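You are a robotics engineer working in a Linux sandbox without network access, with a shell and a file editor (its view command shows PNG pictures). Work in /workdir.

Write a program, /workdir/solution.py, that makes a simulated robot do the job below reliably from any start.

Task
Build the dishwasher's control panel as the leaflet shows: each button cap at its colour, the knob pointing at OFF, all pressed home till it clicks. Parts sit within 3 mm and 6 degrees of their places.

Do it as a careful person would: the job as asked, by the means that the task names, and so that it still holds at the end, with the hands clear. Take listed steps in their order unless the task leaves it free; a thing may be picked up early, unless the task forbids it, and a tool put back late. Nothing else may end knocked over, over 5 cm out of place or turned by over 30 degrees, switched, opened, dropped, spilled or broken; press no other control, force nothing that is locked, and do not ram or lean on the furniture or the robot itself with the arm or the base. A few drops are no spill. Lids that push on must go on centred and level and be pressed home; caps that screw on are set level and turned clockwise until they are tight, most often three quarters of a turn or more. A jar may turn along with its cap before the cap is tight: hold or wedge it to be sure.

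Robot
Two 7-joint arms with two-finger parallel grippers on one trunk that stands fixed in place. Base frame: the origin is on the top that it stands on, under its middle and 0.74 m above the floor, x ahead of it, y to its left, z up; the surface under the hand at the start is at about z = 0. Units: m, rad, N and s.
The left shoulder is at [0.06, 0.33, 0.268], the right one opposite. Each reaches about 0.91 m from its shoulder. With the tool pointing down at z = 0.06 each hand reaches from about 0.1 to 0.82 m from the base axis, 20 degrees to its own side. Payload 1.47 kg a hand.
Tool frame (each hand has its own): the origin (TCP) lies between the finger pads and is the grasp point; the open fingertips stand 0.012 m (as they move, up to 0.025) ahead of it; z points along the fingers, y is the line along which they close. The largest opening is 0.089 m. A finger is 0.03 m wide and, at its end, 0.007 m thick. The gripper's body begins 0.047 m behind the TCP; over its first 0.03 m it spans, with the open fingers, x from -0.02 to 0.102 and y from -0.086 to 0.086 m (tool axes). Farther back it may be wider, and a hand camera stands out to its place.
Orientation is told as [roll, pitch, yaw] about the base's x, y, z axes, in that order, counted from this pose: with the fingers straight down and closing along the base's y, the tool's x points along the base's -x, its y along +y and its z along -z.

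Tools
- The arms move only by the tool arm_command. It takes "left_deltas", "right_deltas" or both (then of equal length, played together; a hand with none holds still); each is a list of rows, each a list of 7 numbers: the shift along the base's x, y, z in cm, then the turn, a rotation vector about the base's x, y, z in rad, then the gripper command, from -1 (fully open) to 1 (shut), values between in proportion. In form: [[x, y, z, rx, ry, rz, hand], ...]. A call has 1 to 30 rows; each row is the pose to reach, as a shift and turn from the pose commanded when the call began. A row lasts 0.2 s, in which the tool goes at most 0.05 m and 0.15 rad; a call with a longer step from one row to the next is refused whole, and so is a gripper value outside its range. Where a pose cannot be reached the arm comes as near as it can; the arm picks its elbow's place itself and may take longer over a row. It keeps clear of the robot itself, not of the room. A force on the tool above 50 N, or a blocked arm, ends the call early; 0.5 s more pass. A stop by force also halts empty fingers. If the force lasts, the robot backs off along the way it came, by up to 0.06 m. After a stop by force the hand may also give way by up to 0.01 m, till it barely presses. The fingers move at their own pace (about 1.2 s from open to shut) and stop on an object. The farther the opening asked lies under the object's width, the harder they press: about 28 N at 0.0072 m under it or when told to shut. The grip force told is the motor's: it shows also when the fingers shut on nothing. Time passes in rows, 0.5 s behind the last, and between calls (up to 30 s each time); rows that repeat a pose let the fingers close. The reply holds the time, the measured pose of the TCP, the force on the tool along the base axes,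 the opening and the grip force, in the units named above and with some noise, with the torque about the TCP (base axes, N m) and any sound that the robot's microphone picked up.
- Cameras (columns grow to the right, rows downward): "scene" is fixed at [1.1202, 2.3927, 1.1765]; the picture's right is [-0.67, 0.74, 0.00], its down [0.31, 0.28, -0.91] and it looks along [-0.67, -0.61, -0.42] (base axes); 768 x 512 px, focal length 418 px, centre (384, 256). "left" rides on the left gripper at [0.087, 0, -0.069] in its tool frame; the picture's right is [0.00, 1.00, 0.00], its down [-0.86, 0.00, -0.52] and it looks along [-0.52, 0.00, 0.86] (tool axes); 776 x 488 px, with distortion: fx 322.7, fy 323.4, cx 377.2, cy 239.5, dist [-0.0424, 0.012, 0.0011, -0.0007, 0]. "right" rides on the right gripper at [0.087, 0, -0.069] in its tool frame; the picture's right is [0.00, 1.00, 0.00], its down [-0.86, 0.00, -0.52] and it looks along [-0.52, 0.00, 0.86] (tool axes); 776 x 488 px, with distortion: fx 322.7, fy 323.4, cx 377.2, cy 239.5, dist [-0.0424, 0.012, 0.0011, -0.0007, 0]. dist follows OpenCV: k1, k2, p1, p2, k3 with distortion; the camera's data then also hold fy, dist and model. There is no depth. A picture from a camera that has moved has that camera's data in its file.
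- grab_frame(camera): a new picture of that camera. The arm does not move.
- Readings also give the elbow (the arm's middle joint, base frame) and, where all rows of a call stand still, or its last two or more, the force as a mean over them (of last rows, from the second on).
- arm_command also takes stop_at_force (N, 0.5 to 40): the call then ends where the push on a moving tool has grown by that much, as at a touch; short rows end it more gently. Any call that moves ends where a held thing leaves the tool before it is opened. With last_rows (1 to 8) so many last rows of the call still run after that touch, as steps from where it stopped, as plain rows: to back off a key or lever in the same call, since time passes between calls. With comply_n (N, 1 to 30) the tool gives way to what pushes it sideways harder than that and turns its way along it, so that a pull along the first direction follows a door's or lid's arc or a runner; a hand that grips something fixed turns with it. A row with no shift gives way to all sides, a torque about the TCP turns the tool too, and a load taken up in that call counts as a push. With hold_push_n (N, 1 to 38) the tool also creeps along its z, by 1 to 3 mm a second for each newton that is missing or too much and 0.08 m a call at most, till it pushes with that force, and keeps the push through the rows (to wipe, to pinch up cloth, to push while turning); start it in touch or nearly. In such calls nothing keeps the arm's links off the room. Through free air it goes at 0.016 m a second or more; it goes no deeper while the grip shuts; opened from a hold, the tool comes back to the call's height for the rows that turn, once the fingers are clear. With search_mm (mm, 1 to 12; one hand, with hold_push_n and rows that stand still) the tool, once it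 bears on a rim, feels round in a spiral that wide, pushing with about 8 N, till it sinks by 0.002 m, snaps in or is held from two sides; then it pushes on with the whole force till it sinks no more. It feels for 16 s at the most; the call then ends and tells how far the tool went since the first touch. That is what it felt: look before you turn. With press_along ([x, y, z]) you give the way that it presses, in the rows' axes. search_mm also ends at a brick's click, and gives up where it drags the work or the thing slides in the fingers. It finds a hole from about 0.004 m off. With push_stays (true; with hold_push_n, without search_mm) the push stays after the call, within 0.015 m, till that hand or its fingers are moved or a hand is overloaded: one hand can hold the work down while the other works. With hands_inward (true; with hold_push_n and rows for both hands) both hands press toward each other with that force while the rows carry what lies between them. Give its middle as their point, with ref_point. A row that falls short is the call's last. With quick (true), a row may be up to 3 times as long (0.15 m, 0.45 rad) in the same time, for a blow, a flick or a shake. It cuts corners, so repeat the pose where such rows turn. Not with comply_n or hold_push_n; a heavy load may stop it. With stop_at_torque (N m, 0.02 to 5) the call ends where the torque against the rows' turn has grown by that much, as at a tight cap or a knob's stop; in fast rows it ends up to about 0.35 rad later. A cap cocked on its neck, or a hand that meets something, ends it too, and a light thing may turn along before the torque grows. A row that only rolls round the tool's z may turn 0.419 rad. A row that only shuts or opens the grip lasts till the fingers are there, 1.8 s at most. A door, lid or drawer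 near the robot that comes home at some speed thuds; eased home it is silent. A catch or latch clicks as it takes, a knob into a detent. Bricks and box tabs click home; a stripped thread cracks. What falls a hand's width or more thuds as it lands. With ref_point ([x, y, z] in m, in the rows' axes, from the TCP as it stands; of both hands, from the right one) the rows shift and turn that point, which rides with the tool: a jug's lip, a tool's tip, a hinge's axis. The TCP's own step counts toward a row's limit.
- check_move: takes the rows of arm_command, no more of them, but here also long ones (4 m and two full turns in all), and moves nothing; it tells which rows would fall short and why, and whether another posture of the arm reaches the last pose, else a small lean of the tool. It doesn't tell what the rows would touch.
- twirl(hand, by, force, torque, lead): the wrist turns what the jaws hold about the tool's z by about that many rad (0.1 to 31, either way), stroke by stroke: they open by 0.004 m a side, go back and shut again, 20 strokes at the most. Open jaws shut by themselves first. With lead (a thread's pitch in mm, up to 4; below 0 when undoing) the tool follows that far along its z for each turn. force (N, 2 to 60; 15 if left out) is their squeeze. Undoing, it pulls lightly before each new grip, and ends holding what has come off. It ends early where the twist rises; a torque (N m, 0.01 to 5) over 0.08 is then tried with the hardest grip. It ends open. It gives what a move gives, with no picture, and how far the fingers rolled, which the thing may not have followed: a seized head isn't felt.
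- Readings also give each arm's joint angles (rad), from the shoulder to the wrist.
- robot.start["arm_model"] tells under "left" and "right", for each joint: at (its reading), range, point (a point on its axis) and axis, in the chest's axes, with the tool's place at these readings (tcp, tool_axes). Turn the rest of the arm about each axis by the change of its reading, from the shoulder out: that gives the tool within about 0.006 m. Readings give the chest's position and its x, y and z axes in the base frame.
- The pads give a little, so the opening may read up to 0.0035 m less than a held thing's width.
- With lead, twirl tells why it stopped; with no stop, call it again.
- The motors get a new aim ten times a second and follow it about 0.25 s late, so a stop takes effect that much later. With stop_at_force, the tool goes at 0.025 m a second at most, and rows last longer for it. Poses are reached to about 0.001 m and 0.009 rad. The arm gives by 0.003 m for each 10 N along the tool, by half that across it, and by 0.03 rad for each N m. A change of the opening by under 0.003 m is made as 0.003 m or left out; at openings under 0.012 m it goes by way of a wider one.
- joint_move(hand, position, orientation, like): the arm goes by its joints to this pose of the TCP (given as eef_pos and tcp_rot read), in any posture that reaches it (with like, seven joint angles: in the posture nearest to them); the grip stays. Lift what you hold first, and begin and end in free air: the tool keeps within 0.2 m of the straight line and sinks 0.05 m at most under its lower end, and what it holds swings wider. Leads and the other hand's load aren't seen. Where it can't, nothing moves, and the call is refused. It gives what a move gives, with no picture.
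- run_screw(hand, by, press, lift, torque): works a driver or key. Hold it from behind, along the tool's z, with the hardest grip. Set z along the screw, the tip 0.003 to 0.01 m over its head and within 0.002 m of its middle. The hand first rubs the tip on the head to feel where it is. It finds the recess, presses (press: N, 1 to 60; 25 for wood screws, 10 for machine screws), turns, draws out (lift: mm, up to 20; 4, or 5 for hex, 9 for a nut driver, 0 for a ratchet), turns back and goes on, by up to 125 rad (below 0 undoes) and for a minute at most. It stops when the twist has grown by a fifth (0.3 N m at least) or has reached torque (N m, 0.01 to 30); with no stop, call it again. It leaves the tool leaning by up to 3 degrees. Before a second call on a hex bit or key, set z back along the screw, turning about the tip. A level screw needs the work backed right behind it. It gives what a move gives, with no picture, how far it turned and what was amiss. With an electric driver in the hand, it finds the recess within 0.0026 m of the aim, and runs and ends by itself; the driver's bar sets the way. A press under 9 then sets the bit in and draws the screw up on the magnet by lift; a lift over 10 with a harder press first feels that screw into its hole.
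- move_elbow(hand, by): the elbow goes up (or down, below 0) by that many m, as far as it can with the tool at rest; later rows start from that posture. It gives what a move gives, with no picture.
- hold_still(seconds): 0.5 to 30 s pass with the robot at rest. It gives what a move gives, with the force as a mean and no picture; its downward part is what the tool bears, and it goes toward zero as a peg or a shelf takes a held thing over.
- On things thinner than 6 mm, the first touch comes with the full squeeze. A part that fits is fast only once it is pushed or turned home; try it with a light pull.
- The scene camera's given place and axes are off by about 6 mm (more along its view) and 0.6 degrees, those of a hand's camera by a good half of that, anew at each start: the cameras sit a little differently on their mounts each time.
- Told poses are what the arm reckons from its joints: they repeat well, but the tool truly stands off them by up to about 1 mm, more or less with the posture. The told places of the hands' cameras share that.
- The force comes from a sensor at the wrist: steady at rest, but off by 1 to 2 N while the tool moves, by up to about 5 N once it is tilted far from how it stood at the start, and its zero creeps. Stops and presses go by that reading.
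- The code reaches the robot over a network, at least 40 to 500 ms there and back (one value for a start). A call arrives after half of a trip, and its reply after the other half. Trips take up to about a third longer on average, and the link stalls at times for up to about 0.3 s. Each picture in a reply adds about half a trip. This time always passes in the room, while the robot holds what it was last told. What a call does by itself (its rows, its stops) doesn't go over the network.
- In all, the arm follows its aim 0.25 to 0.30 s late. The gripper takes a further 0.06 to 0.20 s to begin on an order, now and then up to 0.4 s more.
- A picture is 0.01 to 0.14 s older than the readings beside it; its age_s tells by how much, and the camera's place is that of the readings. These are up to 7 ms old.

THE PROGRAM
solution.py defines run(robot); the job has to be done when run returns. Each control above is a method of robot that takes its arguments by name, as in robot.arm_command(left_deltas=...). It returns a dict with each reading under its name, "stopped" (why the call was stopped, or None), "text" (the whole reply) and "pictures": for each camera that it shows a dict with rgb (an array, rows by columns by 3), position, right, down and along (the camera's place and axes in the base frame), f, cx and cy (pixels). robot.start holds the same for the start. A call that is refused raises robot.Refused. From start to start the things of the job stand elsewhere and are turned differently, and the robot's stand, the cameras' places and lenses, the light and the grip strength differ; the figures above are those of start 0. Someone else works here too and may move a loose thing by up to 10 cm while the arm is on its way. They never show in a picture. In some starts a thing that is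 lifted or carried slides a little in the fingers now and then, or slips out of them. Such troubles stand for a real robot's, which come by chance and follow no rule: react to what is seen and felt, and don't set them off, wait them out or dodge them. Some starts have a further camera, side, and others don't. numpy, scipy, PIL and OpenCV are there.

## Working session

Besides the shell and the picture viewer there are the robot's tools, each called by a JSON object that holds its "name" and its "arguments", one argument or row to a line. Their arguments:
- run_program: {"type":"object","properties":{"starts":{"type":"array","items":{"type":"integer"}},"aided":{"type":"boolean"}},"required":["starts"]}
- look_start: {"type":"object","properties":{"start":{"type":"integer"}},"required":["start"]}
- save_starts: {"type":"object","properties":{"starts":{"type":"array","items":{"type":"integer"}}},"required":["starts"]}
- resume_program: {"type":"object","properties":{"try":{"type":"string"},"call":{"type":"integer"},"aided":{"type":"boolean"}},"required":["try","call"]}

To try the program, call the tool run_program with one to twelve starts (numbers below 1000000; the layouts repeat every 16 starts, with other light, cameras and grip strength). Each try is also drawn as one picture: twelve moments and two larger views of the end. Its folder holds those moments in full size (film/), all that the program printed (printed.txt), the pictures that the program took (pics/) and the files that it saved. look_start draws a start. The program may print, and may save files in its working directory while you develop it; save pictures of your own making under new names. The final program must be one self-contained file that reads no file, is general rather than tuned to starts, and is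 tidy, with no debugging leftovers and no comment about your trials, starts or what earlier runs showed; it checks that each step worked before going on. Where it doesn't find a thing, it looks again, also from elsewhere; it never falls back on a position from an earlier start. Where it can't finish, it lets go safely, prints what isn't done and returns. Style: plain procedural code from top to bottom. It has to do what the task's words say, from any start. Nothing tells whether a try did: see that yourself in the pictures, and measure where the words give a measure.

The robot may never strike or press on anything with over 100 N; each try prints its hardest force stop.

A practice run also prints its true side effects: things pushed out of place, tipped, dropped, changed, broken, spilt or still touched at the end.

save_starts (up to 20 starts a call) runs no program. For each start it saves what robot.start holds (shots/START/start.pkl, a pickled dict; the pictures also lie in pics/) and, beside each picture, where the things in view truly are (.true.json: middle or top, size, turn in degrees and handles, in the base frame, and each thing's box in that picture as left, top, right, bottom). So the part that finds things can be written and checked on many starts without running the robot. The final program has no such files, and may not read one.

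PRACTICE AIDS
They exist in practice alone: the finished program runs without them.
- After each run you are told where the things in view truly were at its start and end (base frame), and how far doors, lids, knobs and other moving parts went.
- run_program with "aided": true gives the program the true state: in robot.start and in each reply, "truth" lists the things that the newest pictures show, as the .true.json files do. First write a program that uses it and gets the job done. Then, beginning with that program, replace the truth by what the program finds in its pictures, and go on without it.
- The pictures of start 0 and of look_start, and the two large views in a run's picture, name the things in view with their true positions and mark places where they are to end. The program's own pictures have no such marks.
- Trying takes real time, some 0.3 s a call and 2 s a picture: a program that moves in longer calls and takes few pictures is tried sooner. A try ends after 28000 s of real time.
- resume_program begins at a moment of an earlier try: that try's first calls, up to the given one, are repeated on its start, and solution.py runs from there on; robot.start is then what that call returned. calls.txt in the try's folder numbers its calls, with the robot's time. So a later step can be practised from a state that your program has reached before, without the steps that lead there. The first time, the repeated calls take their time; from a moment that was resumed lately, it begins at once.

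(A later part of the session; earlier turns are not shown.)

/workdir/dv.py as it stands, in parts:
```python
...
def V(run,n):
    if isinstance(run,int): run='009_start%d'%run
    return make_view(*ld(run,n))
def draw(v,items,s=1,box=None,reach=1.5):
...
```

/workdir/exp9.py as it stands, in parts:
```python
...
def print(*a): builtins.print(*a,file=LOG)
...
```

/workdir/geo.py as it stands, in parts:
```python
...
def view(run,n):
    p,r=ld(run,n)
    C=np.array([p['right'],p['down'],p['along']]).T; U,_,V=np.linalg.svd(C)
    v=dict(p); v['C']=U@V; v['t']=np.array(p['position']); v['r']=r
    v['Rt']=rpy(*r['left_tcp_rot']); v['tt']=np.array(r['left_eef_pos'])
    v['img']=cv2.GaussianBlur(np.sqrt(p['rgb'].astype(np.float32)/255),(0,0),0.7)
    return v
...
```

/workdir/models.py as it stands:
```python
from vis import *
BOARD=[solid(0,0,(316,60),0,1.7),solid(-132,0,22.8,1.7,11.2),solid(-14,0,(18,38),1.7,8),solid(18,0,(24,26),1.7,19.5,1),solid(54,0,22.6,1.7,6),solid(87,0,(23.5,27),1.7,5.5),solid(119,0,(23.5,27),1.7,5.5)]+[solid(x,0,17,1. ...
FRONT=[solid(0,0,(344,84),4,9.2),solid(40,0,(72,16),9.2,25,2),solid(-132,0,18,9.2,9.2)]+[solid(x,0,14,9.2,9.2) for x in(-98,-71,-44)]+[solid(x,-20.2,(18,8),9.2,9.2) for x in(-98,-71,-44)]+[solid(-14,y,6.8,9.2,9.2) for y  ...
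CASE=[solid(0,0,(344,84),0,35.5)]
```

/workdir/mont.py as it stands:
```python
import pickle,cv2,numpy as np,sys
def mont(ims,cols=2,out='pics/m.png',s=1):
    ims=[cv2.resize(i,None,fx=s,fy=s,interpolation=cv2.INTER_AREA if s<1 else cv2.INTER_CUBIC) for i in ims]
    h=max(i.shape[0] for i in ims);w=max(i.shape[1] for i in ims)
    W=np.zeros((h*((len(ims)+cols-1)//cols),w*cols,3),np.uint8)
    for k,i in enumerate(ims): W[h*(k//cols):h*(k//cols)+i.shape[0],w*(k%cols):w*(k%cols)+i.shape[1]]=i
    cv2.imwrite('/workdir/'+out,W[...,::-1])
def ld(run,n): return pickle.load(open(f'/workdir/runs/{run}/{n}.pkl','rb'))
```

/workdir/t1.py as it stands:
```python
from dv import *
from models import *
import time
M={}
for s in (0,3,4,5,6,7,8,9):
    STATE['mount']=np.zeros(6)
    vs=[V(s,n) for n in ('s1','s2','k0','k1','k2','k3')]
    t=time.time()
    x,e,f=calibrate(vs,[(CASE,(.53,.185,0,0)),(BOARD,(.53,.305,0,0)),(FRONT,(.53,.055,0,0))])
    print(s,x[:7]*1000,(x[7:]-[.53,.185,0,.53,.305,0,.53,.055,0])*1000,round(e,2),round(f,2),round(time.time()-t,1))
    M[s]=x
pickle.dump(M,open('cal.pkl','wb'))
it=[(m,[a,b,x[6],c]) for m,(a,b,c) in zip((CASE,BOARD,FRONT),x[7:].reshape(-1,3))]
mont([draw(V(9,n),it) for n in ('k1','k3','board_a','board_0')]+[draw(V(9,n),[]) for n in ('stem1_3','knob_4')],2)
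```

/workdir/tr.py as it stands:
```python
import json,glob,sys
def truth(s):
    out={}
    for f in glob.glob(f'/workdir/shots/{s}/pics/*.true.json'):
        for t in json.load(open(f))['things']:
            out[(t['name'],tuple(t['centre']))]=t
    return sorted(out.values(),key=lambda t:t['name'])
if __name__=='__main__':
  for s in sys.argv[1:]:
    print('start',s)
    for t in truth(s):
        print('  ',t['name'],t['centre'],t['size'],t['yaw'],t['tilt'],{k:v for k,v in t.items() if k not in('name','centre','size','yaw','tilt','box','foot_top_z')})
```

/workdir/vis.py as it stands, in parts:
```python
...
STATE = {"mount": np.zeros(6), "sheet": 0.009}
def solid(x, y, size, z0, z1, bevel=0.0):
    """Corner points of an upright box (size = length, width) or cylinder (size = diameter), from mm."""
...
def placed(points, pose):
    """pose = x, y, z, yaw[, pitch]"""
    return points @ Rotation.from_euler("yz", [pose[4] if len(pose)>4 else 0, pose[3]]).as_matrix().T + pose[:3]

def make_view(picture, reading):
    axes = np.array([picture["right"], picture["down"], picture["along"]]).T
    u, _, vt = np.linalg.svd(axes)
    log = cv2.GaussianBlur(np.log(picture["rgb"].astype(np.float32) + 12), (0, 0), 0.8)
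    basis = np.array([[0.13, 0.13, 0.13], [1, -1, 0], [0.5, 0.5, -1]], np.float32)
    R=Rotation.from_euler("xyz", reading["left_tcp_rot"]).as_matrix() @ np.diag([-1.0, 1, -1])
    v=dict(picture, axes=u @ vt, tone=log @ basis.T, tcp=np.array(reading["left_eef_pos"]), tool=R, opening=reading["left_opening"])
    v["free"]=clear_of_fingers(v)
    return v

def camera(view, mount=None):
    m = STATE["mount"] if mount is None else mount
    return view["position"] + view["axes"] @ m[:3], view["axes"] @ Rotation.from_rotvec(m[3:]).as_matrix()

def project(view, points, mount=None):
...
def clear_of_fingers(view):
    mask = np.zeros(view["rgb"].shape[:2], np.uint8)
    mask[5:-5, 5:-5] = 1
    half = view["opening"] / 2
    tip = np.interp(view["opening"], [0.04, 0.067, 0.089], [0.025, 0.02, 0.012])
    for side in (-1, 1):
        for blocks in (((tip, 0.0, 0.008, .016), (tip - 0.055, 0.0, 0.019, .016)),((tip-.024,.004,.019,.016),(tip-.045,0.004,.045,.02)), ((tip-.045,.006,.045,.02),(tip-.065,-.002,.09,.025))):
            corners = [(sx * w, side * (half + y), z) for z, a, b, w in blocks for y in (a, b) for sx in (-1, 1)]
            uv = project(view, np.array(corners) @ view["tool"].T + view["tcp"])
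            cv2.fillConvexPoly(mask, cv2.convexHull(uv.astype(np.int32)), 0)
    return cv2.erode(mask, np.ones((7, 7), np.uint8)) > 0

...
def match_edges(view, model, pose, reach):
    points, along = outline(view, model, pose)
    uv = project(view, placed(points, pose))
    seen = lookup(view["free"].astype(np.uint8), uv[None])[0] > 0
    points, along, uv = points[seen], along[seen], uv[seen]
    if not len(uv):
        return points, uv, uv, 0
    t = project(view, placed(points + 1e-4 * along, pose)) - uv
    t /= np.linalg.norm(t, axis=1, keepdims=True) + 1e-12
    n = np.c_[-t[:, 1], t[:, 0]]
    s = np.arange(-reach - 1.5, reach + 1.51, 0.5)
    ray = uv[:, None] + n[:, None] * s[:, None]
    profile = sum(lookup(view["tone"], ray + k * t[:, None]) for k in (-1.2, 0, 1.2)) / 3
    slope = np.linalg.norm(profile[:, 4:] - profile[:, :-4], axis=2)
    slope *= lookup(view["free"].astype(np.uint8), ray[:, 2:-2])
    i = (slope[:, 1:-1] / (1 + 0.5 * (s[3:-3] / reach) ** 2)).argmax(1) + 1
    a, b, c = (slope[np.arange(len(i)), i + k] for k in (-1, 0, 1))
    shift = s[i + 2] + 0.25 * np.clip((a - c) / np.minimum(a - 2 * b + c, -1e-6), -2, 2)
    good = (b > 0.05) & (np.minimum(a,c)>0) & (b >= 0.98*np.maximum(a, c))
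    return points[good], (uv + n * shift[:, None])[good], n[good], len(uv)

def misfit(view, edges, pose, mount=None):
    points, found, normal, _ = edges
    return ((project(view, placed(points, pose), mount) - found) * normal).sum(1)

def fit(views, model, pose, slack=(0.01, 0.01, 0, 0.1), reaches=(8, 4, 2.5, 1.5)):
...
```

View /workdir/pics/m.png

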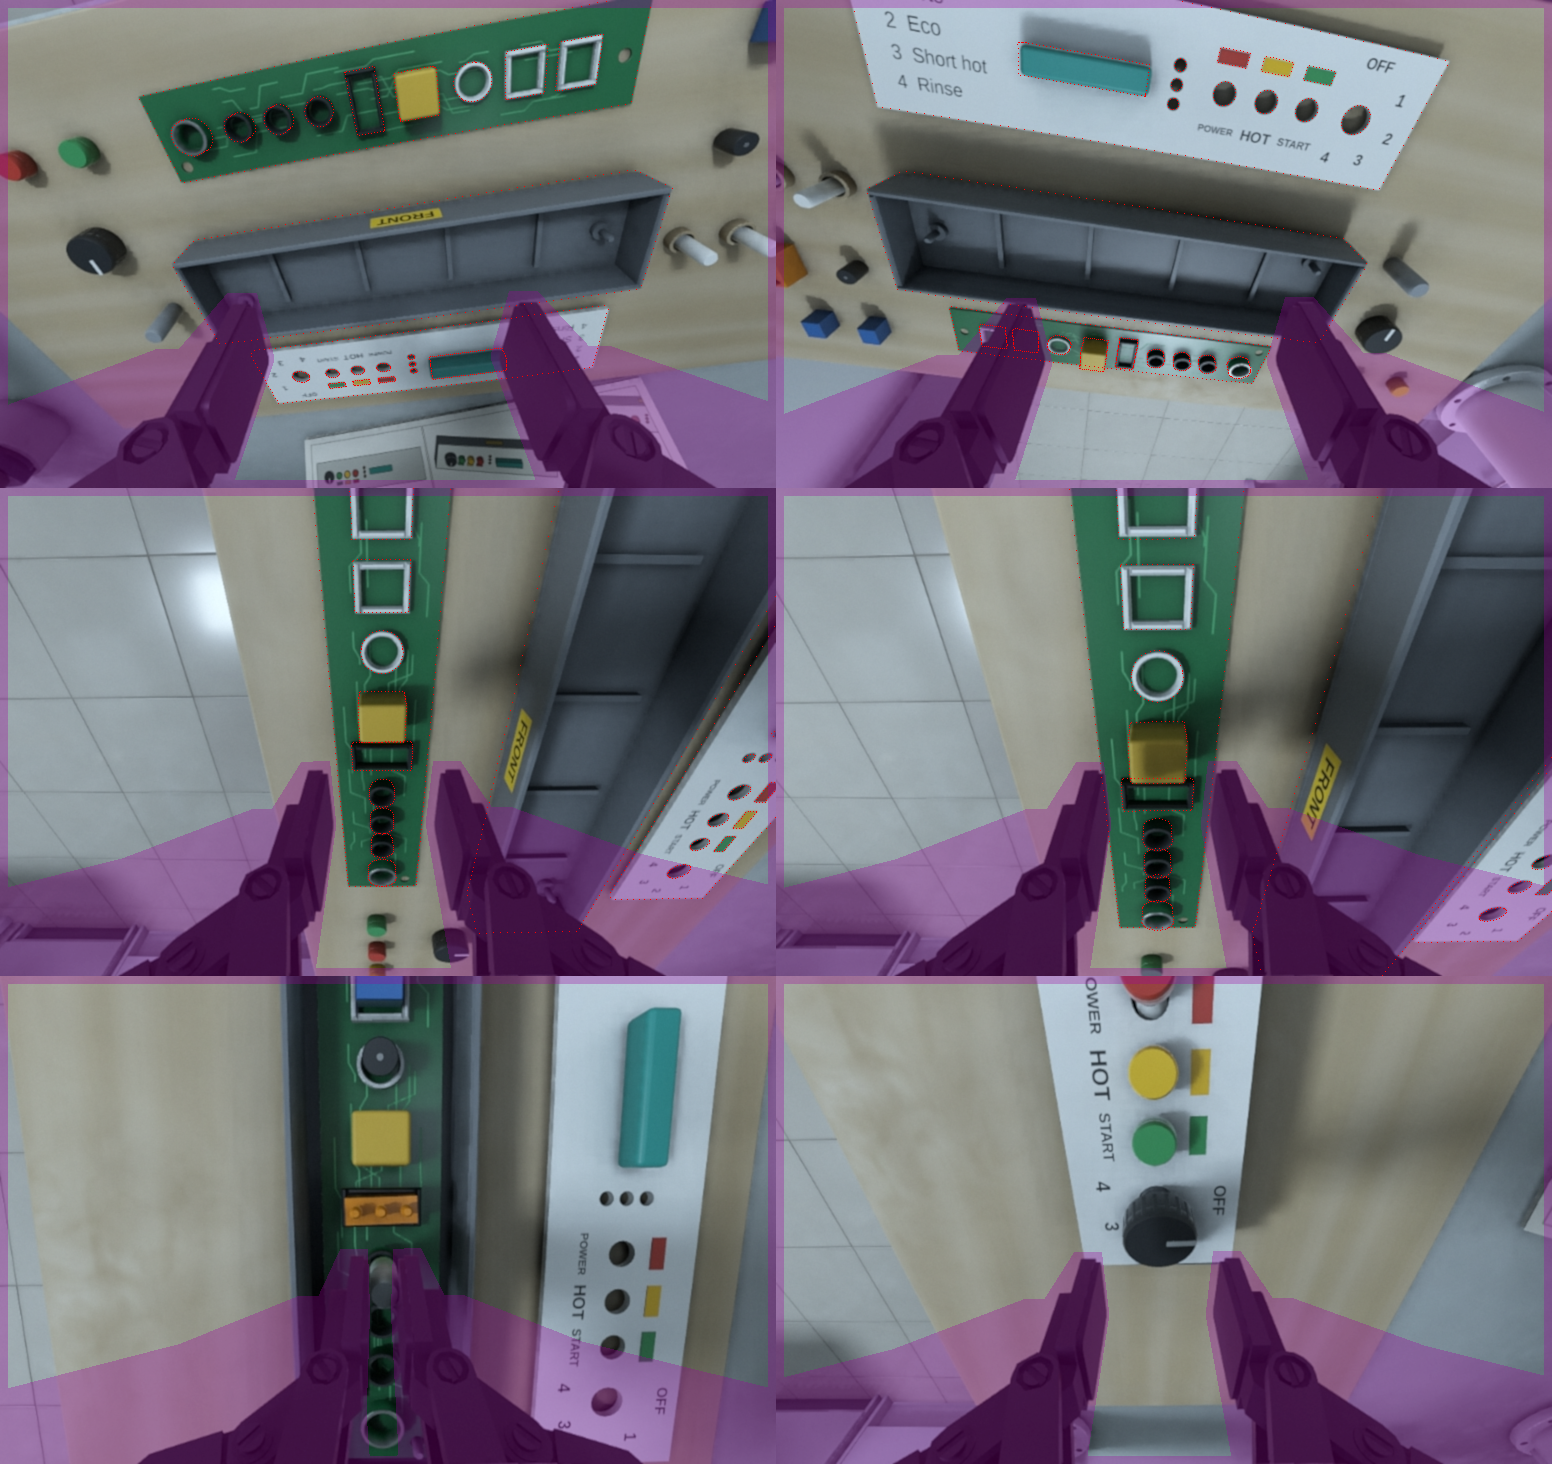

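```bash
cd /workdir && python3 - <<'E'
s=open('vis.py').read()
a=s.index('    for side in (-1, 1):\n        for blocks'); b=s.index('    return cv2.erode')
s=s[:a]+'''    for side in (-1, 1):
        inner = [(0.015, side * half, tip), (-0.015, side * half, tip), (-0.015, side * half, tip - 0.055)]
        uv = project(view, np.array(inner) @ view["tool"].T + view["tcp"])
        outer = uv[0] + np.array([(0, 260), (280, 260), (135, 112), (92, 85), (58, 38), (24, -2)]) * (side, 1)
        cv2.fillPoly(mask, [np.vstack([uv, [uv[2, 0], outer[0, 1]], outer[1:]]).astype(np.int32)], 0)
'''+s[b:]
s=s.replace('np.ones((7, 7), np.uint8)','np.ones((5, 5), np.uint8)')
open('vis.py','w').write(s)
E
cat > t2.py <<'E'
from dv import *
from models import *
M=pickle.load(open('cal.pkl','rb'))
ims=[]
for s,n in ((5,'k1'),(8,'board_0'),(5,'stem1_3'),(8,'knob_4'),(5,'front_3'),(0,'shaft_2')):
    STATE['mount']=M[s][:6]; ims.append(draw(V(s,n),[]))
mont(ims,2)
E
python3 t2.py
cat > t3.py <<'E'
# dimension fits
from dv import *
from models import *
import sys
M=pickle.load(open('cal.pkl','rb'))
VS={}
def views(s,names):
    STATE['mount']=M[s][:6]
    for n in names:
        if (s,n) not in VS: VS[s,n]=V(s,n)
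    return [VS[s,n] for n in names]
def dims(name,fn,x0,where,names,starts=(0,3,4,5,6,8,9),reaches=(3,2,1.5)):
    x=np.array(x0,float)
    for reach in reaches:
        obs=[]; c=fn(x)
        for s in starts:
            pose=where(s)
            for v in views(s,names):
                if np.linalg.norm(v['position']-placed(c,pose).mean(0))>0.3: continue
                e=match_edges(v,[c],pose,reach)
                if len(e[0])<3: continue
                eye=camera(v)[0]; rays=placed(c,pose)-eye
                h=cv2.convexHull((rays[:,:2]/-rays[:,2:]).astype(np.float32),returnPoints=False)[:,0]; h2=np.roll(h,-1)
                d=c[h2]-c[h]; t=np.clip(((e[0][:,None]-c[h])*d).sum(2)/(d*d).sum(1),0,1)
                k=np.linalg.norm(c[h]+t[...,None]*d-e[0][:,None],axis=2).argmin(1); t=t[np.arange(len(k)),k][:,None]
                obs.append((s,v,pose,e,h[k],h2[k],t))
        def f(z):
            c=fn(z); return np.concatenate([misfit(v,(c[a]*(1-t)+c[b]*t,*e[1:]),pose,M[s][:6]) for s,v,pose,e,a,b,t in obs]+[(z-x0)*.5])
        r=least_squares(f,x,loss='cauchy',f_scale=.6,max_nfev=8); x=r.x
    print(name,x.round(1),len(obs),len(r.fun),round(np.median(abs(r.fun)),2),flush=True)
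def wh(k): return lambda s:np.array([M[s][7+3*k],M[s][8+3*k],M[s][6],M[s][9+3*k]])
K=['k0','k1','k2','k3','board_a']
B=lambda x:solid(x[0],x[1],(x[2],x[3]),x[4],x[5])
Cy=lambda x:solid(x[0],x[1],x[2],x[3],x[4])
if __name__=='__main__':
    dims('case',B,(0,0,344,84,0,35.5),wh(0),K)
    dims('board',B,(0,0,316,60,0,1.7),wh(1),K)
    dims('front',B,(0,0,344,84,4,9.2),wh(2),K)
    dims('cube',lambda x:solid(x[0],x[1],(x[2],x[3]),1.7,x[4],1),(18,0,24,26,19.5),wh(1),K)
    for x in (87,119): dims('rs',B,(x,0,23.5,27,1.7,5.5),wh(1),K)
    dims('gs',B,(-14,0,18,38,1.7,8),wh(1),K)
    dims('bs',Cy,(54,0,22.6,1.7,6),wh(1),K)
    dims('shs',Cy,(-132,0,22.8,1.7,11.2),wh(1),K)
    for x in (-98,-71,-44): dims('ss',Cy,(x,0,17,1.7,11),wh(1),K)
    dims('handle',lambda x:solid(x[0],x[1],(x[2],x[3]),9.2,x[4],2),(40,0,72,16,25),wh(2),K)
    for x in (-98,-71,-44): dims('mark',lambda x:solid(x[0],x[1],(x[2],x[3]),x[4],x[4]),(x,-20.2,18,8,9.2),wh(2),K)
    for x,y,d in ((-132,0,18),(-98,0,14),(-71,0,14),(-44,0,14),(-14,-11,6.8),(-14,0,6.8),(-14,11,6.8)): dims('hole',lambda x:solid(x[0],x[1],x[2],x[3],x[3]),(x,y,d,9.2),wh(2),K)
    for x,y in ((-148,-20),(148,0)): dims('bhole',lambda x:solid(x[0],x[1],x[2],x[3],x[3]),(x,y,7.2,1.7),wh(1),K)
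    dims('label',lambda x:solid(x[0],x[1],(x[2],0.01),x[3],x[4]),(0,42,50,14,27),wh(0),['k1','board_a'],reaches=(6,3,2,1.5))
E
python3 t3.py; python3 tr.py 0
```

```text
case [  0.   -0.1 344.5  84.    3.1  35.2] 33 2585 0.21
board [ -0.   -0.1 316.1  59.6   0.2   1.8] 28 2464 0.23
front [ -0.1  -0.  345.8  84.8   5.5   8.8] 21 1833 0.18
cube [17.7 -0.  23.8 25.9 20.3] 28 1046 0.28
rs [86.3  0.  23.4 27.5  1.7  4.9] 27 1027 0.22
rs [119.4  -0.   23.6  27.7   1.8   4.9] 23 734 0.19
gs [-13.9  -0.3  19.1  38.9   3.1   5.6] 28 1061 0.29
bs [54.2 -0.  23.   5.8  5.9] 28 754 0.21
shs [-132.9   -0.1   23.2    2.    10.8] 14 437 0.22
ss [-97.9  -0.4  17.4   2.7  11.7] 14 276 0.25
ss [-70.5  -0.5  17.1   2.6  11. ] 21 407 0.27
ss [-44.4  -0.3  17.7   1.9   9.3] 27 432 0.28
handle [39.   0.1 71.5 15.  25.2] 21 1217 0.24
mark [-98.3 -20.2  17.7   7.5   9.3] 9 168 0.12
mark [-71.3 -20.1  17.4   7.4   9.2] 14 286 0.13
mark [-44.1 -20.1  17.6   7.6   9.2] 21 438 0.12
hole [-132.3   -0.1   18.1    9.3] 7 141 0.14
hole [-98.1  -0.1  13.9   9.2] 7 116 0.13
hole [-71.    0.   13.9   8.7] 16 243 0.17
hole [-44.   -0.1  14.    8.6] 21 338 0.17
hole [-13.9 -11.    7.1   9. ] 21 191 0.18
hole [-13.9  -0.    7.1   8.8] 21 191 0.17
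hole [-13.9  11.    7.    8.7] 21 198 0.16
bhole [-148.1  -20.     7.5    1.6] 7 69 0.14
bhole [148.5  -0.2   7.5   1. ] 14 125 0.21
label [-0.  41.8 50.7 13.5 26.5] 14 455 0.32
start 0
   button stem [0.75, 0.16, 0.026] [0.012, 0.012, 0.033] 180.0 0 {}
   button stem [0.795, 0.16, 0.026] [0.012, 0.012, 0.033] 180.0 0 {}
   button stem [0.84, 0.16, 0.026] [0.012, 0.012, 0.033] 180.0 0 {}
   buzzer [0.76, 0.24, 0.017] [0.016, 0.016, 0.016] 180.0 0 {}
   circuit board [0.53, 0.305, 0.019] [0.316, 0.06, 0.02] 180.0 0 {}
   control panel leaflet [0.557, -0.155, 0.133] [0.42, 0.193, 0.265] -179.0 0 {}
   dial shaft [0.305, 0.16, 0.027] [0.016, 0.016, 0.036] 180.0 0 {}
   green button cap [0.315, 0.31, 0.015] [0.02, 0.02, 0.012] 180.0 0 {}
   light guide [0.815, 0.24, 0.023] [0.012, 0.032, 0.028] 180.0 0 {}
   panel case [0.53, 0.185, 0.027] [0.344, 0.084, 0.036] 180.0 0 {}
   panel front [0.53, 0.055, 0.022] [0.344, 0.084, 0.025] 180.0 0 {}
   programme knob [0.28, 0.235, 0.018] [0.036, 0.036, 0.018] 180.0 0 {}
   red button cap [0.263, 0.31, 0.015] [0.02, 0.02, 0.012] 180.0 0 {}
   relay [0.76, 0.31, 0.018] [0.016, 0.02, 0.018] 180.0 0 {}
   relay [0.81, 0.31, 0.018] [0.016, 0.02, 0.018] 180.0 0 {}
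   yellow button cap [0.211, 0.31, 0.015] [0.02, 0.02, 0.012] 180.0 0 {}Traceback (most recent call last):
  File "/workdir/t2.py", line 6, in <module>
    STATE['mount']=M[s][:6]; ims.append(draw(V(s,n),[]))
                                             ~^^^^^
  File "/workdir/dv.py", line 7, in V
    return make_view(*ld(run,n))
                      ~~^^^^^^^
  File "/workdir/mont.py", line 8, in ld
    def ld(run,n): return pickle.load(open(f'/workdir/runs/{run}/{n}.pkl','rb'))
                                      ~~~~^^^^^^^^^^^^^^^^^^^^^^^^^^^^^^^^^^^^^
FileNotFoundError: [Errno 2] No such file or directory: '/workdir/runs/009_start8/knob_4.pkl'
```

View /workdir/pics/m.png

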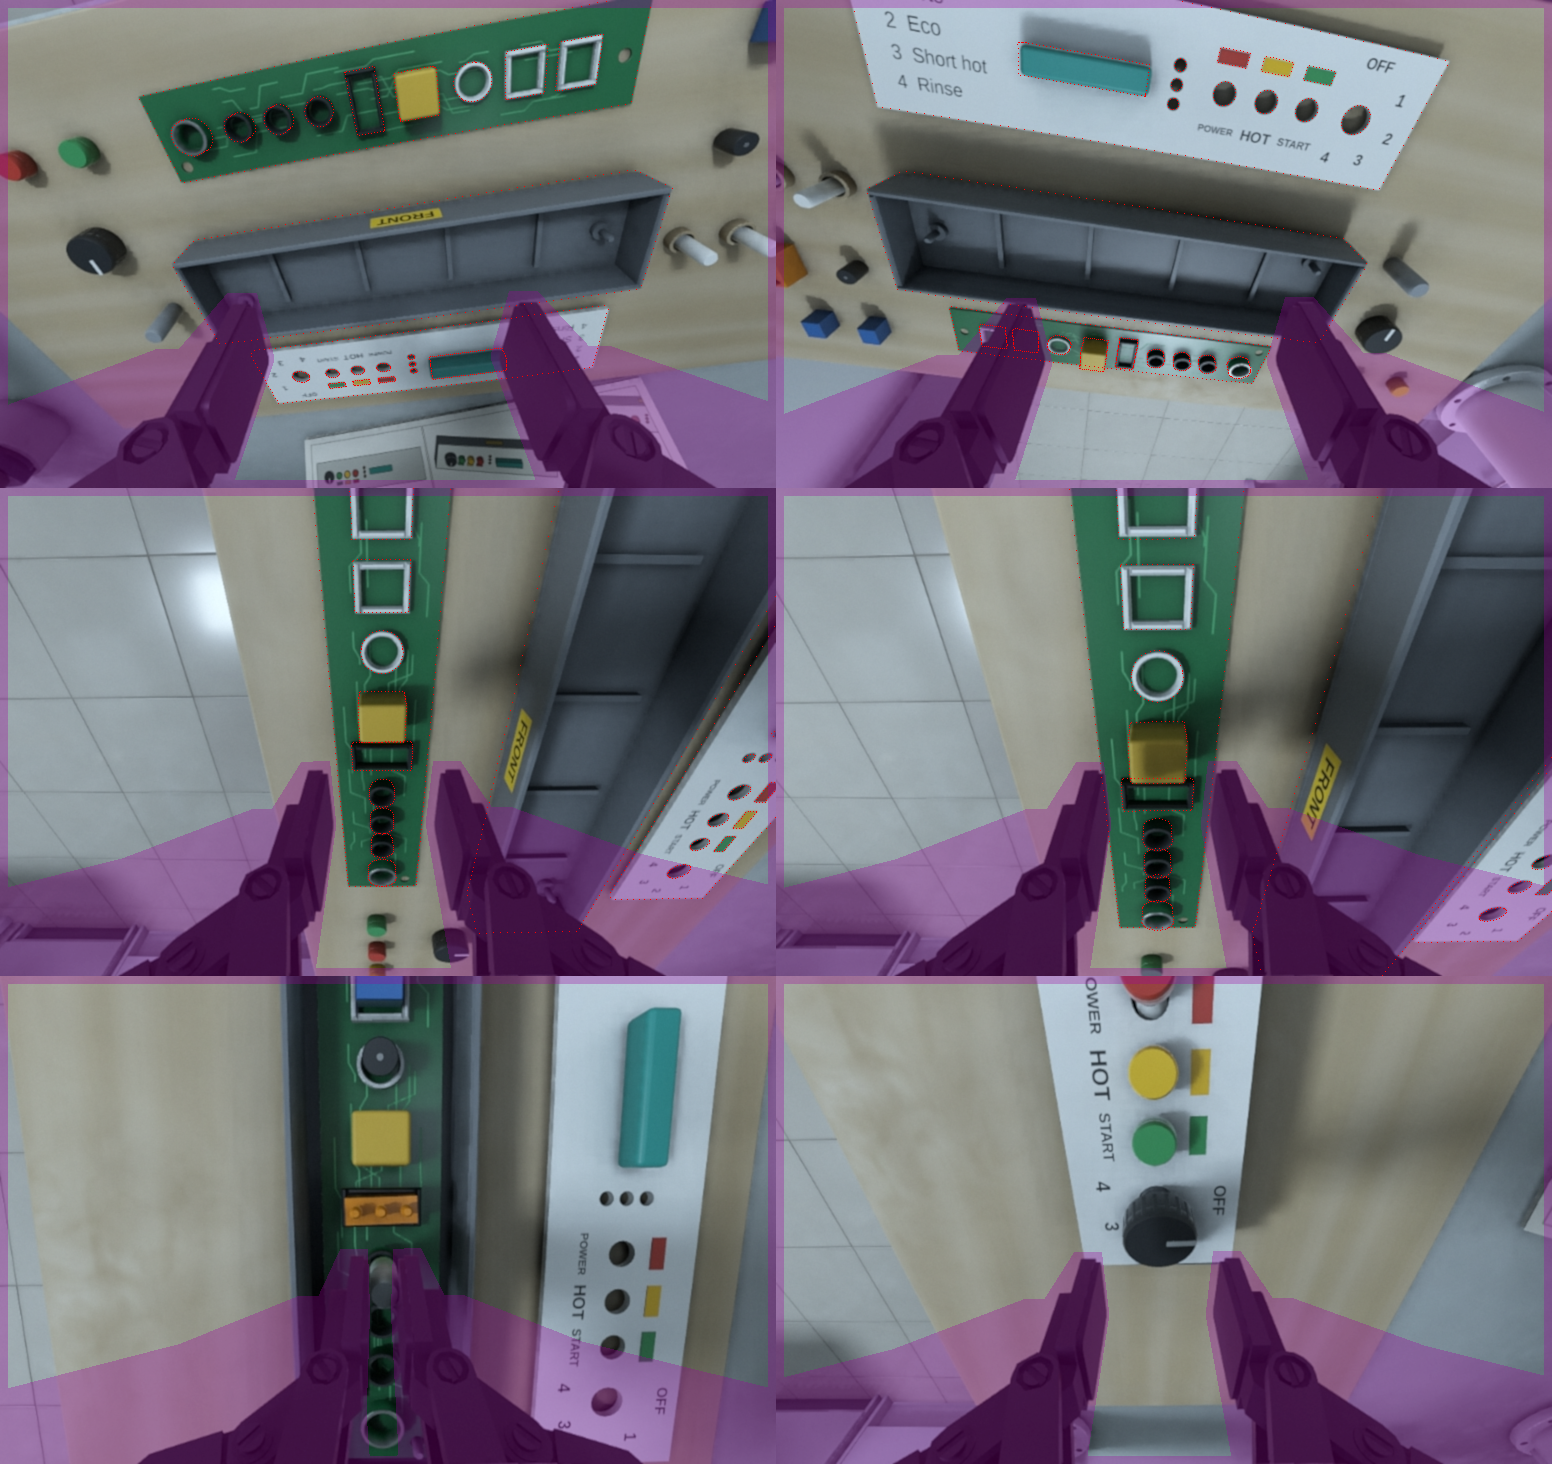

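```bash
cd /workdir && cat > models.py <<'E'
from vis import *
BOARD=[solid(0,0,(316,59.7),0.2,1.8),solid(-132,0,23,2,10.8),solid(-14,0,(19,38.6),2,6.5),solid(18,0,(24,26),2,20,1),solid(54,0,23,4,5.8),solid(86.5,0,(23.5,27.5),1.8,5),solid(119,0,(23.5,27.5),1.8,5),solid(-148,-20,7.5,1.6,1.6),solid(148,0,7.5,1.6,1.6)]+[solid(x,0,17.4,2,11) for x in(-98,-71,-44)]
FRONT=[solid(0,0,(345,84.6),5.5,9),solid(39.5,0,(71.5,15.4),9,25,2),solid(-132,0,18,9,9)]+[solid(x,0,14,9,9) for x in(-98,-71,-44)]+[solid(x,-20,(17.6,7.5),9,9) for x in(-98,-71,-44)]+[solid(-14,y,7,9,9) for y in(-11,0,11)]
CASE=[solid(0,0,(344,84),2.5,35.5),solid(0,42,(50.5,0.01),13.5,26.5)]
SM=dict(relay=[solid(0,0,(16,20),0,18)],guide=[solid(0,0,(12,32),0,20)],buzzer=[solid(0,0,16,0,16)],stem=[solid(0,0,12,0,33)],shaft=[solid(0,0,16,0,36,.7)],cap=[solid(0,0,19.8,0,12,.5)],knob=[solid(0,0,36,0,18,.5)])
SRC=dict(relay1=('relay',.81,.31),relay2=('relay',.76,.31),guide=('guide',.815,.24),buzzer=('buzzer',.76,.24),stem1=('stem',.84,.16),stem2=('stem',.795,.16),stem3=('stem',.75,.16),shaft=('shaft',.305,.16),red=('cap',.263,.31),yellow=('cap',.211,.31),green=('cap',.315,.31),knob=('knob',.28,.235))
E
python3 t1.py; sed -i "s/(8,'knob_4')/(6,'knob_4')/" t2.py; python3 t2.py
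cat > t4.py <<'E'
from dv import *
from models import *
import os
M=pickle.load(open('cal.pkl','rb'))
for p,(k,x,y) in SRC.items():
    out=[]
    for s in (0,3,4,5,6,7,8,9):
        if (s,p) in((3,'relay2'),(8,'knob')): continue
        STATE['mount']=M[s][:6]; row=[]
        for n in 'a01':
            q,f,h=fit([V(s,p+'_'+n)],SM[k],(x+.002,y-.001,M[s][6],0),(.01,.01 if n!='1' else 0.002,0,.1*(k in('relay','guide'))),(6,3,2,1.5))
            row+=[(q[0]-x)*1000,(q[1]-y)*1000,f]
        out.append(row)
    o=np.array(out); print(p,'a',o[:,:2].mean(0),o[:,:2].std(0),'0-a',(o[:,3:5]-o[:,:2]).mean(0),(o[:,3:5]-o[:,:2]).std(0),'1-0 x %.2f %.2f'%((o[:,6]-o[:,3]).mean(),(o[:,6]-o[:,3]).std()),'fmin',o[:,2::3].min(0))
E
python3 t4.py
```

```text
0 [-1.12  0.34 -3.63  1.42 -5.8  -0.97  8.05] [-1.2  -0.98 -1.31 -1.15 -0.9   0.18 -1.69 -1.72  0.07] 0.22 0.65 0.9
3 [-1.4   1.76  2.35 -4.34  2.48  6.72  8.66] [-0.56 -0.76  1.49 -0.68 -0.6   2.11 -0.73 -1.7   2.4 ] 0.21 0.68 0.7
4 [ 1.44  1.95 -1.68 -1.67  2.18  6.23  8.64] [ 1.08 -0.09  0.6   1.05  0.17  1.11  0.82 -0.8   1.45] 0.22 0.68 0.8
5 [ 4.22 -1.51  9.47 -3.7  -5.09 -2.41  8.54] [ 0.19  0.38 -0.77  0.13  0.6   0.6  -0.29 -0.34 -0.37] 0.25 0.65 1.2
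6 [ 1.99  1.12  3.41 -2.07  0.27 -1.82  9.25] [1.15 0.71 3.59 0.59 0.93 4.46 1.09 0.03 4.21] 0.21 0.65 1.2
7 [-0.49 -0.61 -3.4   2.28  1.39 -4.2   9.21] [ 1.03  0.15  0.51  1.18  0.52  0.99  1.04 -0.69  0.73] 0.23 0.62 1.1
8 [0.26 4.58 2.42 5.2  1.48 2.22 9.64] [ 0.3  -0.46  1.87  0.06  0.22  3.46  0.04 -1.18  2.64] 0.27 0.55 1.2
9 [-2.07 -1.54 -4.38  0.53 -0.66  5.37  9.07] [ 0.72 -1.18  0.14  0.78 -0.94  0.78  0.51 -1.61  0.68] 0.26 0.59 0.9
relay1 a [ 0.09 -0.21] [0.73 0.89] 0-a [0.03 0.02] [0.41 0.25] 1-0 x 0.30 0.43 fmin [0.41 0.52 0.22]
relay2 a [ 0.42 -0.15] [0.84 0.97] 0-a [-0.07 -0.03] [0.89 0.3 ] 1-0 x 0.06 0.85 fmin [0.52 0.59 0.22]
guide a [-0.01 -0.34] [0.83 0.79] 0-a [0.09 0.07] [0.28 0.26] 1-0 x 0.12 0.90 fmin [0.73 0.72 0.24]
buzzer a [ 1.01 -0.19] [0.9  0.99] 0-a [-0.15 -0.29] [0.13 0.43] 1-0 x -0.28 0.14 fmin [0.29 0.27 0.18]
stem1 a [ 0.98 -0.18] [0.68 0.71] 0-a [-0.06 -0.03] [0.26 0.22] 1-0 x 0.05 0.77 fmin [0.67 0.65 0.29]
stem2 a [ 1.36 -0.23] [0.53 0.75] 0-a [-0.15  0.11] [0.95 0.09] 1-0 x 0.44 0.66 fmin [0.59 0.67 0.16]
stem3 a [ 1.58 -0.15] [0.9  0.88] 0-a [ 0.06 -0.06] [0.68 0.33] 1-0 x 0.08 1.27 fmin [0.69 0.53 0.26]
shaft a [ 0.61 -0.42] [0.78 0.7 ] 0-a [ 0.42 -0.03] [0.78 0.15] 1-0 x -0.69 0.72 fmin [0.45 0.45 0.32]
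red a [ 0.21 -0.62] [0.94 0.75] 0-a [0.18 0.06] [0.93 0.45] 1-0 x -0.69 0.28 fmin [0.29 0.26 0.43]
yellow a [ 0.54 -0.05] [0.89 0.44] 0-a [-0.66 -0.53] [0.47 0.63] 1-0 x -0.52 0.54 fmin [0.21 0.26 0.48]
green a [ 0.42 -0.85] [0.52 0.74] 0-a [ 0.06 -0.02] [0.53 0.33] 1-0 x 0.34 2.17 fmin [0.29 0.17 0.17]
knob a [ 0.49 -0.49] [0.67 0.61] 0-a [ 0.46 -0.03] [0.75 0.15] 1-0 x -0.19 0.73 fmin [0.32 0.33 0.3 ]
```

View /workdir/pics/m.png

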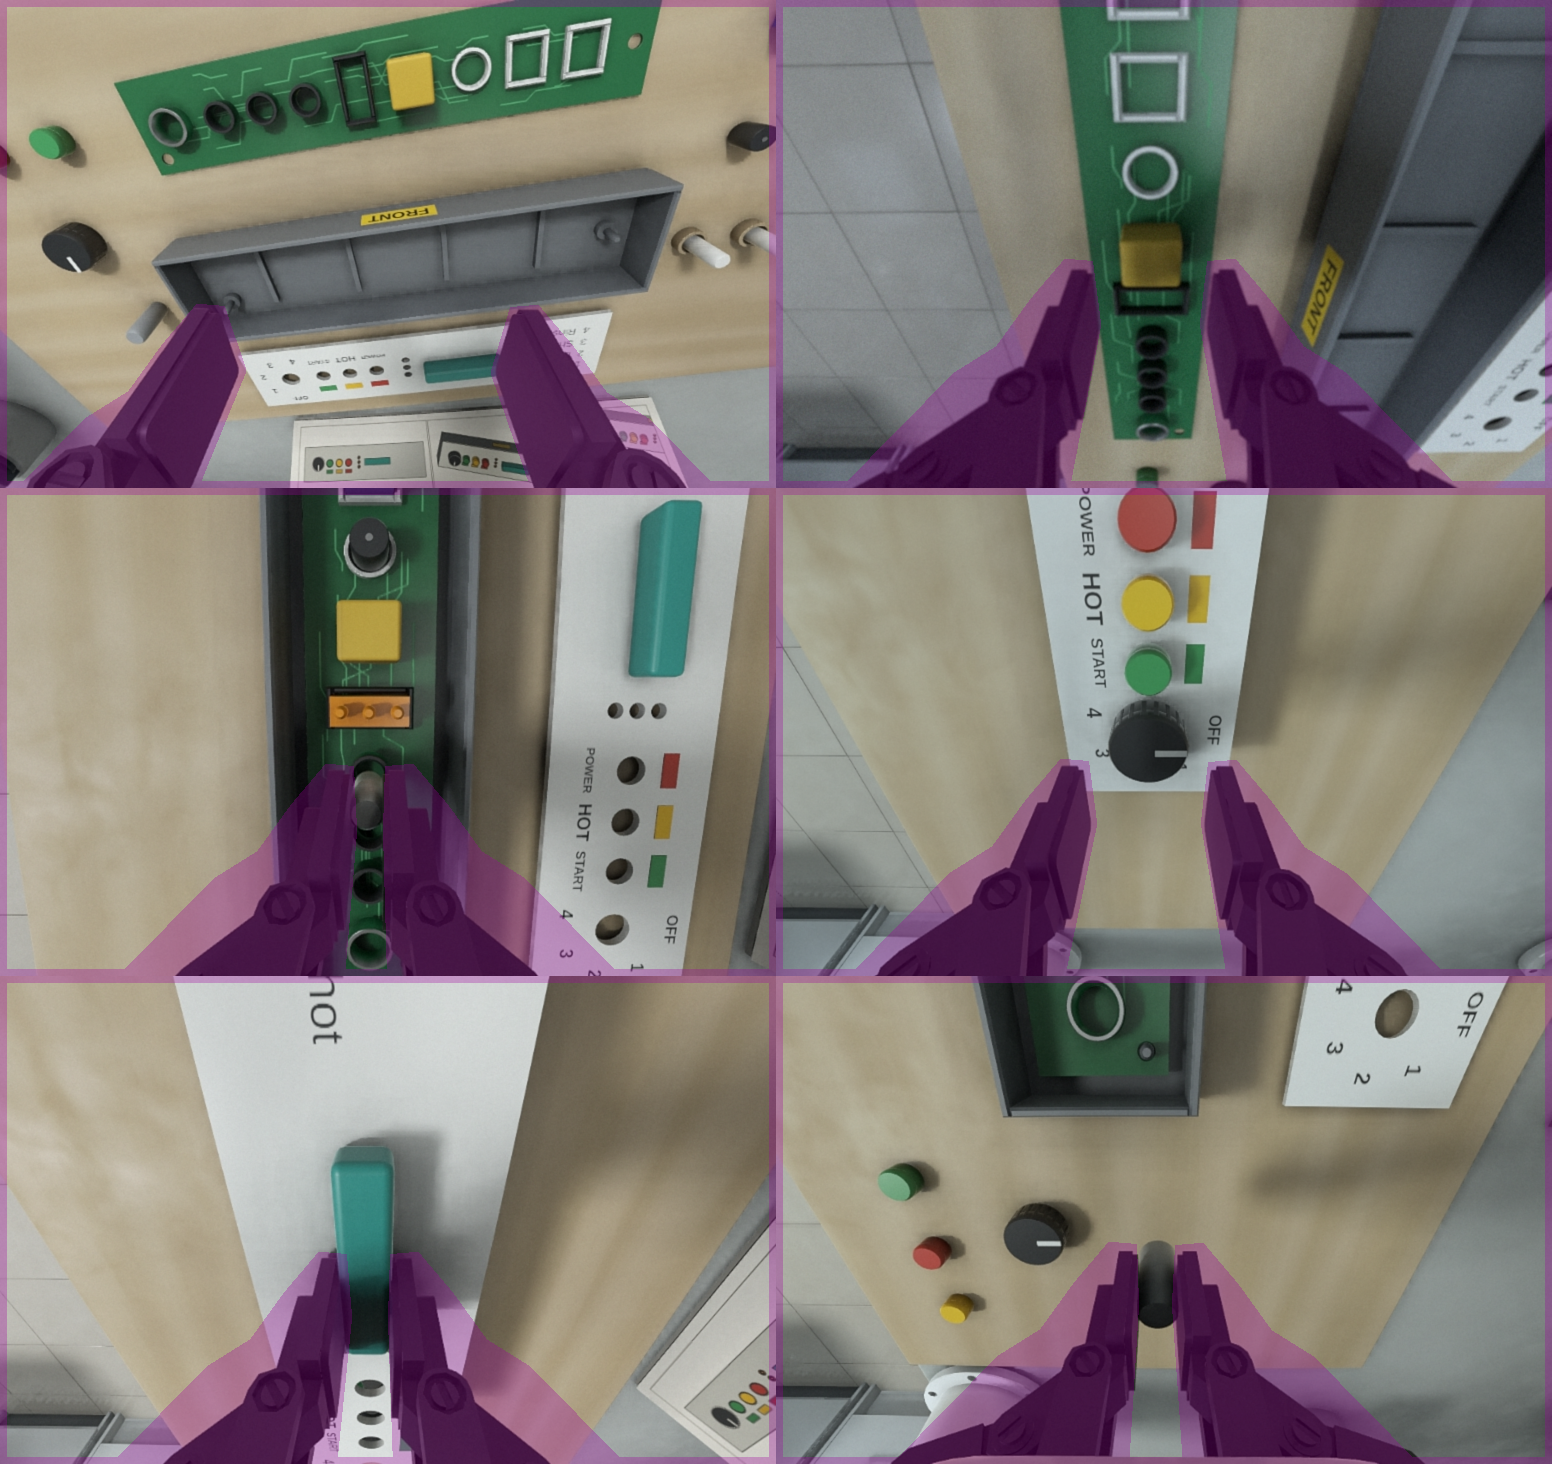

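```bash
cd /workdir && cat > t5.py <<'E'
from dv import *
from models import *
M=pickle.load(open('cal.pkl','rb'))
ims=[]
for s in (0,5,8):
  for p in ('relay2','buzzer','stem2','shaft','green'):
    k,x,y=SRC[p]; STATE['mount']=M[s][:6]; v=V(s,p+'_0')
    q,f,h=fit([v],SM[k],(x+.002,y-.001,M[s][6],0),(.01,.01,0,.1*(k in('relay','guide'))),(6,3,2,1.5))
    u=project(v,q[:3]+[0,0,.012]).astype(int); box=(u[0]-38,u[1]-50,u[0]+38,u[1]+50)
    im=draw(v,[(SM[k],q)],4,box)
    for w in match_edges(v,SM[k],q,3)[1]: cv2.circle(im,tuple(((w-box[:2]+.5)*4-.5).round().astype(int).tolist()),1,(0,255,255),-1)
    cv2.putText(im,'%.1f %.1f %.2f'%((q[0]-x)*1e3,(q[1]-y)*1e3,f),(5,20),0,.6,(0,0,0),2); ims.append(im)
mont(ims,5)
E
python3 t5.py
```

```text
(no output)
```

View /workdir/pics/m.png

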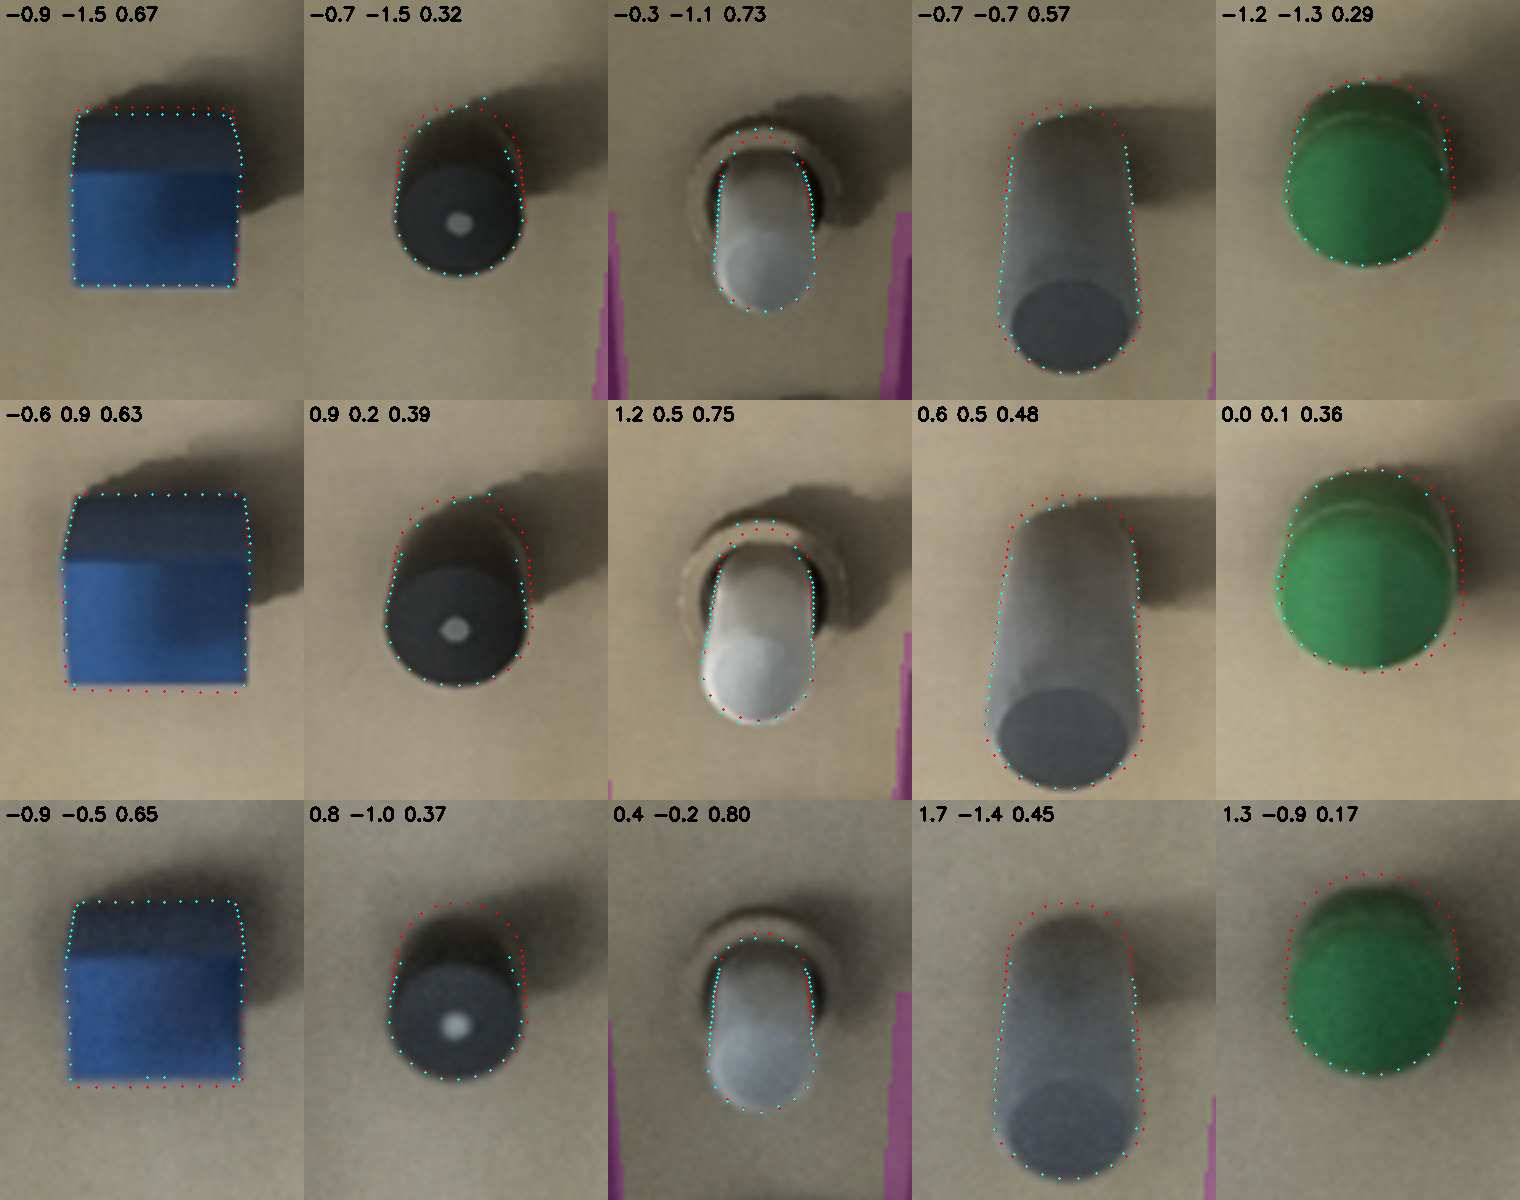

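```bash
cd /workdir && sed -i 's/astype(np.float32) + 12), (0, 0), 0.8)/astype(np.float32) + 40), (0, 0), 0.7)/; s/(b > 0.05)/(b > 0.03)/; s/\[0.13, 0.13, 0.13\]/[0.2, 0.2, 0.2]/' vis.py && python3 t1.py && cat > t6.py <<'E'
from t3 import *
for k,ps in (('relay',('relay1',)),('guide',('guide',)),('buzzer',('buzzer',)),('stem',('stem2',)),('shaft',('shaft',)),('cap',('red',)),('cap',('green',)),('cap',('yellow',)),('knob',('knob',))):
  for p in ps:
    _,x,y=SRC[p]; c=SM[k][0]*1000; sx,sy,h=np.ptp(c,axis=0); box=k in('relay','guide')
    P={}
    st=[s for s in (0,3,4,5,6,7,8,9) if (s,p)!=(8,'knob')]
    names=[p+'_a',p+'_0']
    mk=(lambda a,z0,z1:solid(0,0,(a[0],a[1]),z0,z1)) if box else (lambda a,z0,z1:solid(0,0,a[0],z0,z1))
    a0=[sx-.5,sy-.5]
    for s in st:
        P[s]=fit(views(s,names),[mk(a0,h,h),mk(a0,2,h)],(x,y,M[s][6],0),(.01,.01,0,.1*box),(4,3,2,2))[0]
    dims(p+' top',lambda z:mk(z,h,h),a0,lambda s:P[s],names,st)
    dims(p+' sil',lambda z:mk(z,z[2],h),a0+[2],lambda s:P[s],names,st)
E
python3 t6.py
```

```text
0 [-1.1   0.16 -3.7   1.   -5.85 -0.29  7.98] [-1.29 -0.98 -1.49 -1.04 -0.9  -0.08 -1.78 -1.82 -0.6 ] 0.23 0.67 1.5
3 [-1.47  1.72  2.36 -4.53  2.69  6.56  8.64] [-0.57 -0.76  1.75 -0.71 -0.62  2.32 -0.72 -1.7   2.45] 0.22 0.7 1.3
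4 [ 1.37  2.05 -1.65 -1.53  2.33  6.01  8.71] [ 1.09 -0.08  0.91  0.98  0.12  1.26  0.83 -0.74  1.53] 0.23 0.69 1.4
5 [ 4.32 -1.51  9.4  -3.84 -5.46 -2.18  8.58] [ 0.28  0.36 -0.67  0.19  0.6   0.27 -0.35 -0.36 -0.82] 0.24 0.65 1.0
6 [ 1.87  1.11  3.3  -2.26  0.59 -1.81  9.32] [1.06 0.71 3.69 0.58 0.94 4.6  1.1  0.   4.13] 0.21 0.67 1.0
7 [-0.4  -0.54 -3.28  2.36  1.14 -4.12  9.18] [ 1.01  0.12  0.94  1.16  0.42  1.    1.   -0.61  0.55] 0.23 0.66 0.9
8 [0.1  4.38 2.45 4.57 1.94 2.5  9.47] [ 0.26 -0.4   1.88  0.11  0.21  3.38  0.07 -1.24  2.67] 0.24 0.58 1.1
9 [-2.14 -1.7  -4.34  0.26 -0.47  5.75  8.91] [ 0.64 -1.07 -0.24  0.92 -0.93  0.57  0.49 -1.68  0.31] 0.23 0.62 1.2
relay1 top [15.8 19.8] 16 475 0.14
relay1 sil [15.8 19.8  1.7] 16 700 0.15
guide top [12.1 31.9] 16 549 0.26
guide sil [12.2 31.8  2.3] 16 763 0.22
buzzer top [15.3 15.5] 16 273 0.24
buzzer sil [15.4 15.5  2.3] 16 416 0.23
stem2 top [11.7 11.5] 16 151 0.2
stem2 sil [11.8 11.5  1.4] 16 566 0.26
shaft top [15.5 15.5] 16 173 0.2
shaft sil [15.5 15.5  3.4] 16 592 0.21
red top [19.3 19.3] 16 252 0.23
red sil [18.9 19.3  1.6] 16 432 0.22
green top [19.2 19.3] 16 316 0.23
green sil [18.8 19.3  1.8] 16 418 0.24
yellow top [19.1 19.3] 16 226 0.26
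yellow sil [18.7 19.3  1.4] 16 421 0.25
knob top [35.3 35.5] 14 441 0.24
knob sil [35.2 35.5  2.4] 14 735 0.23
```

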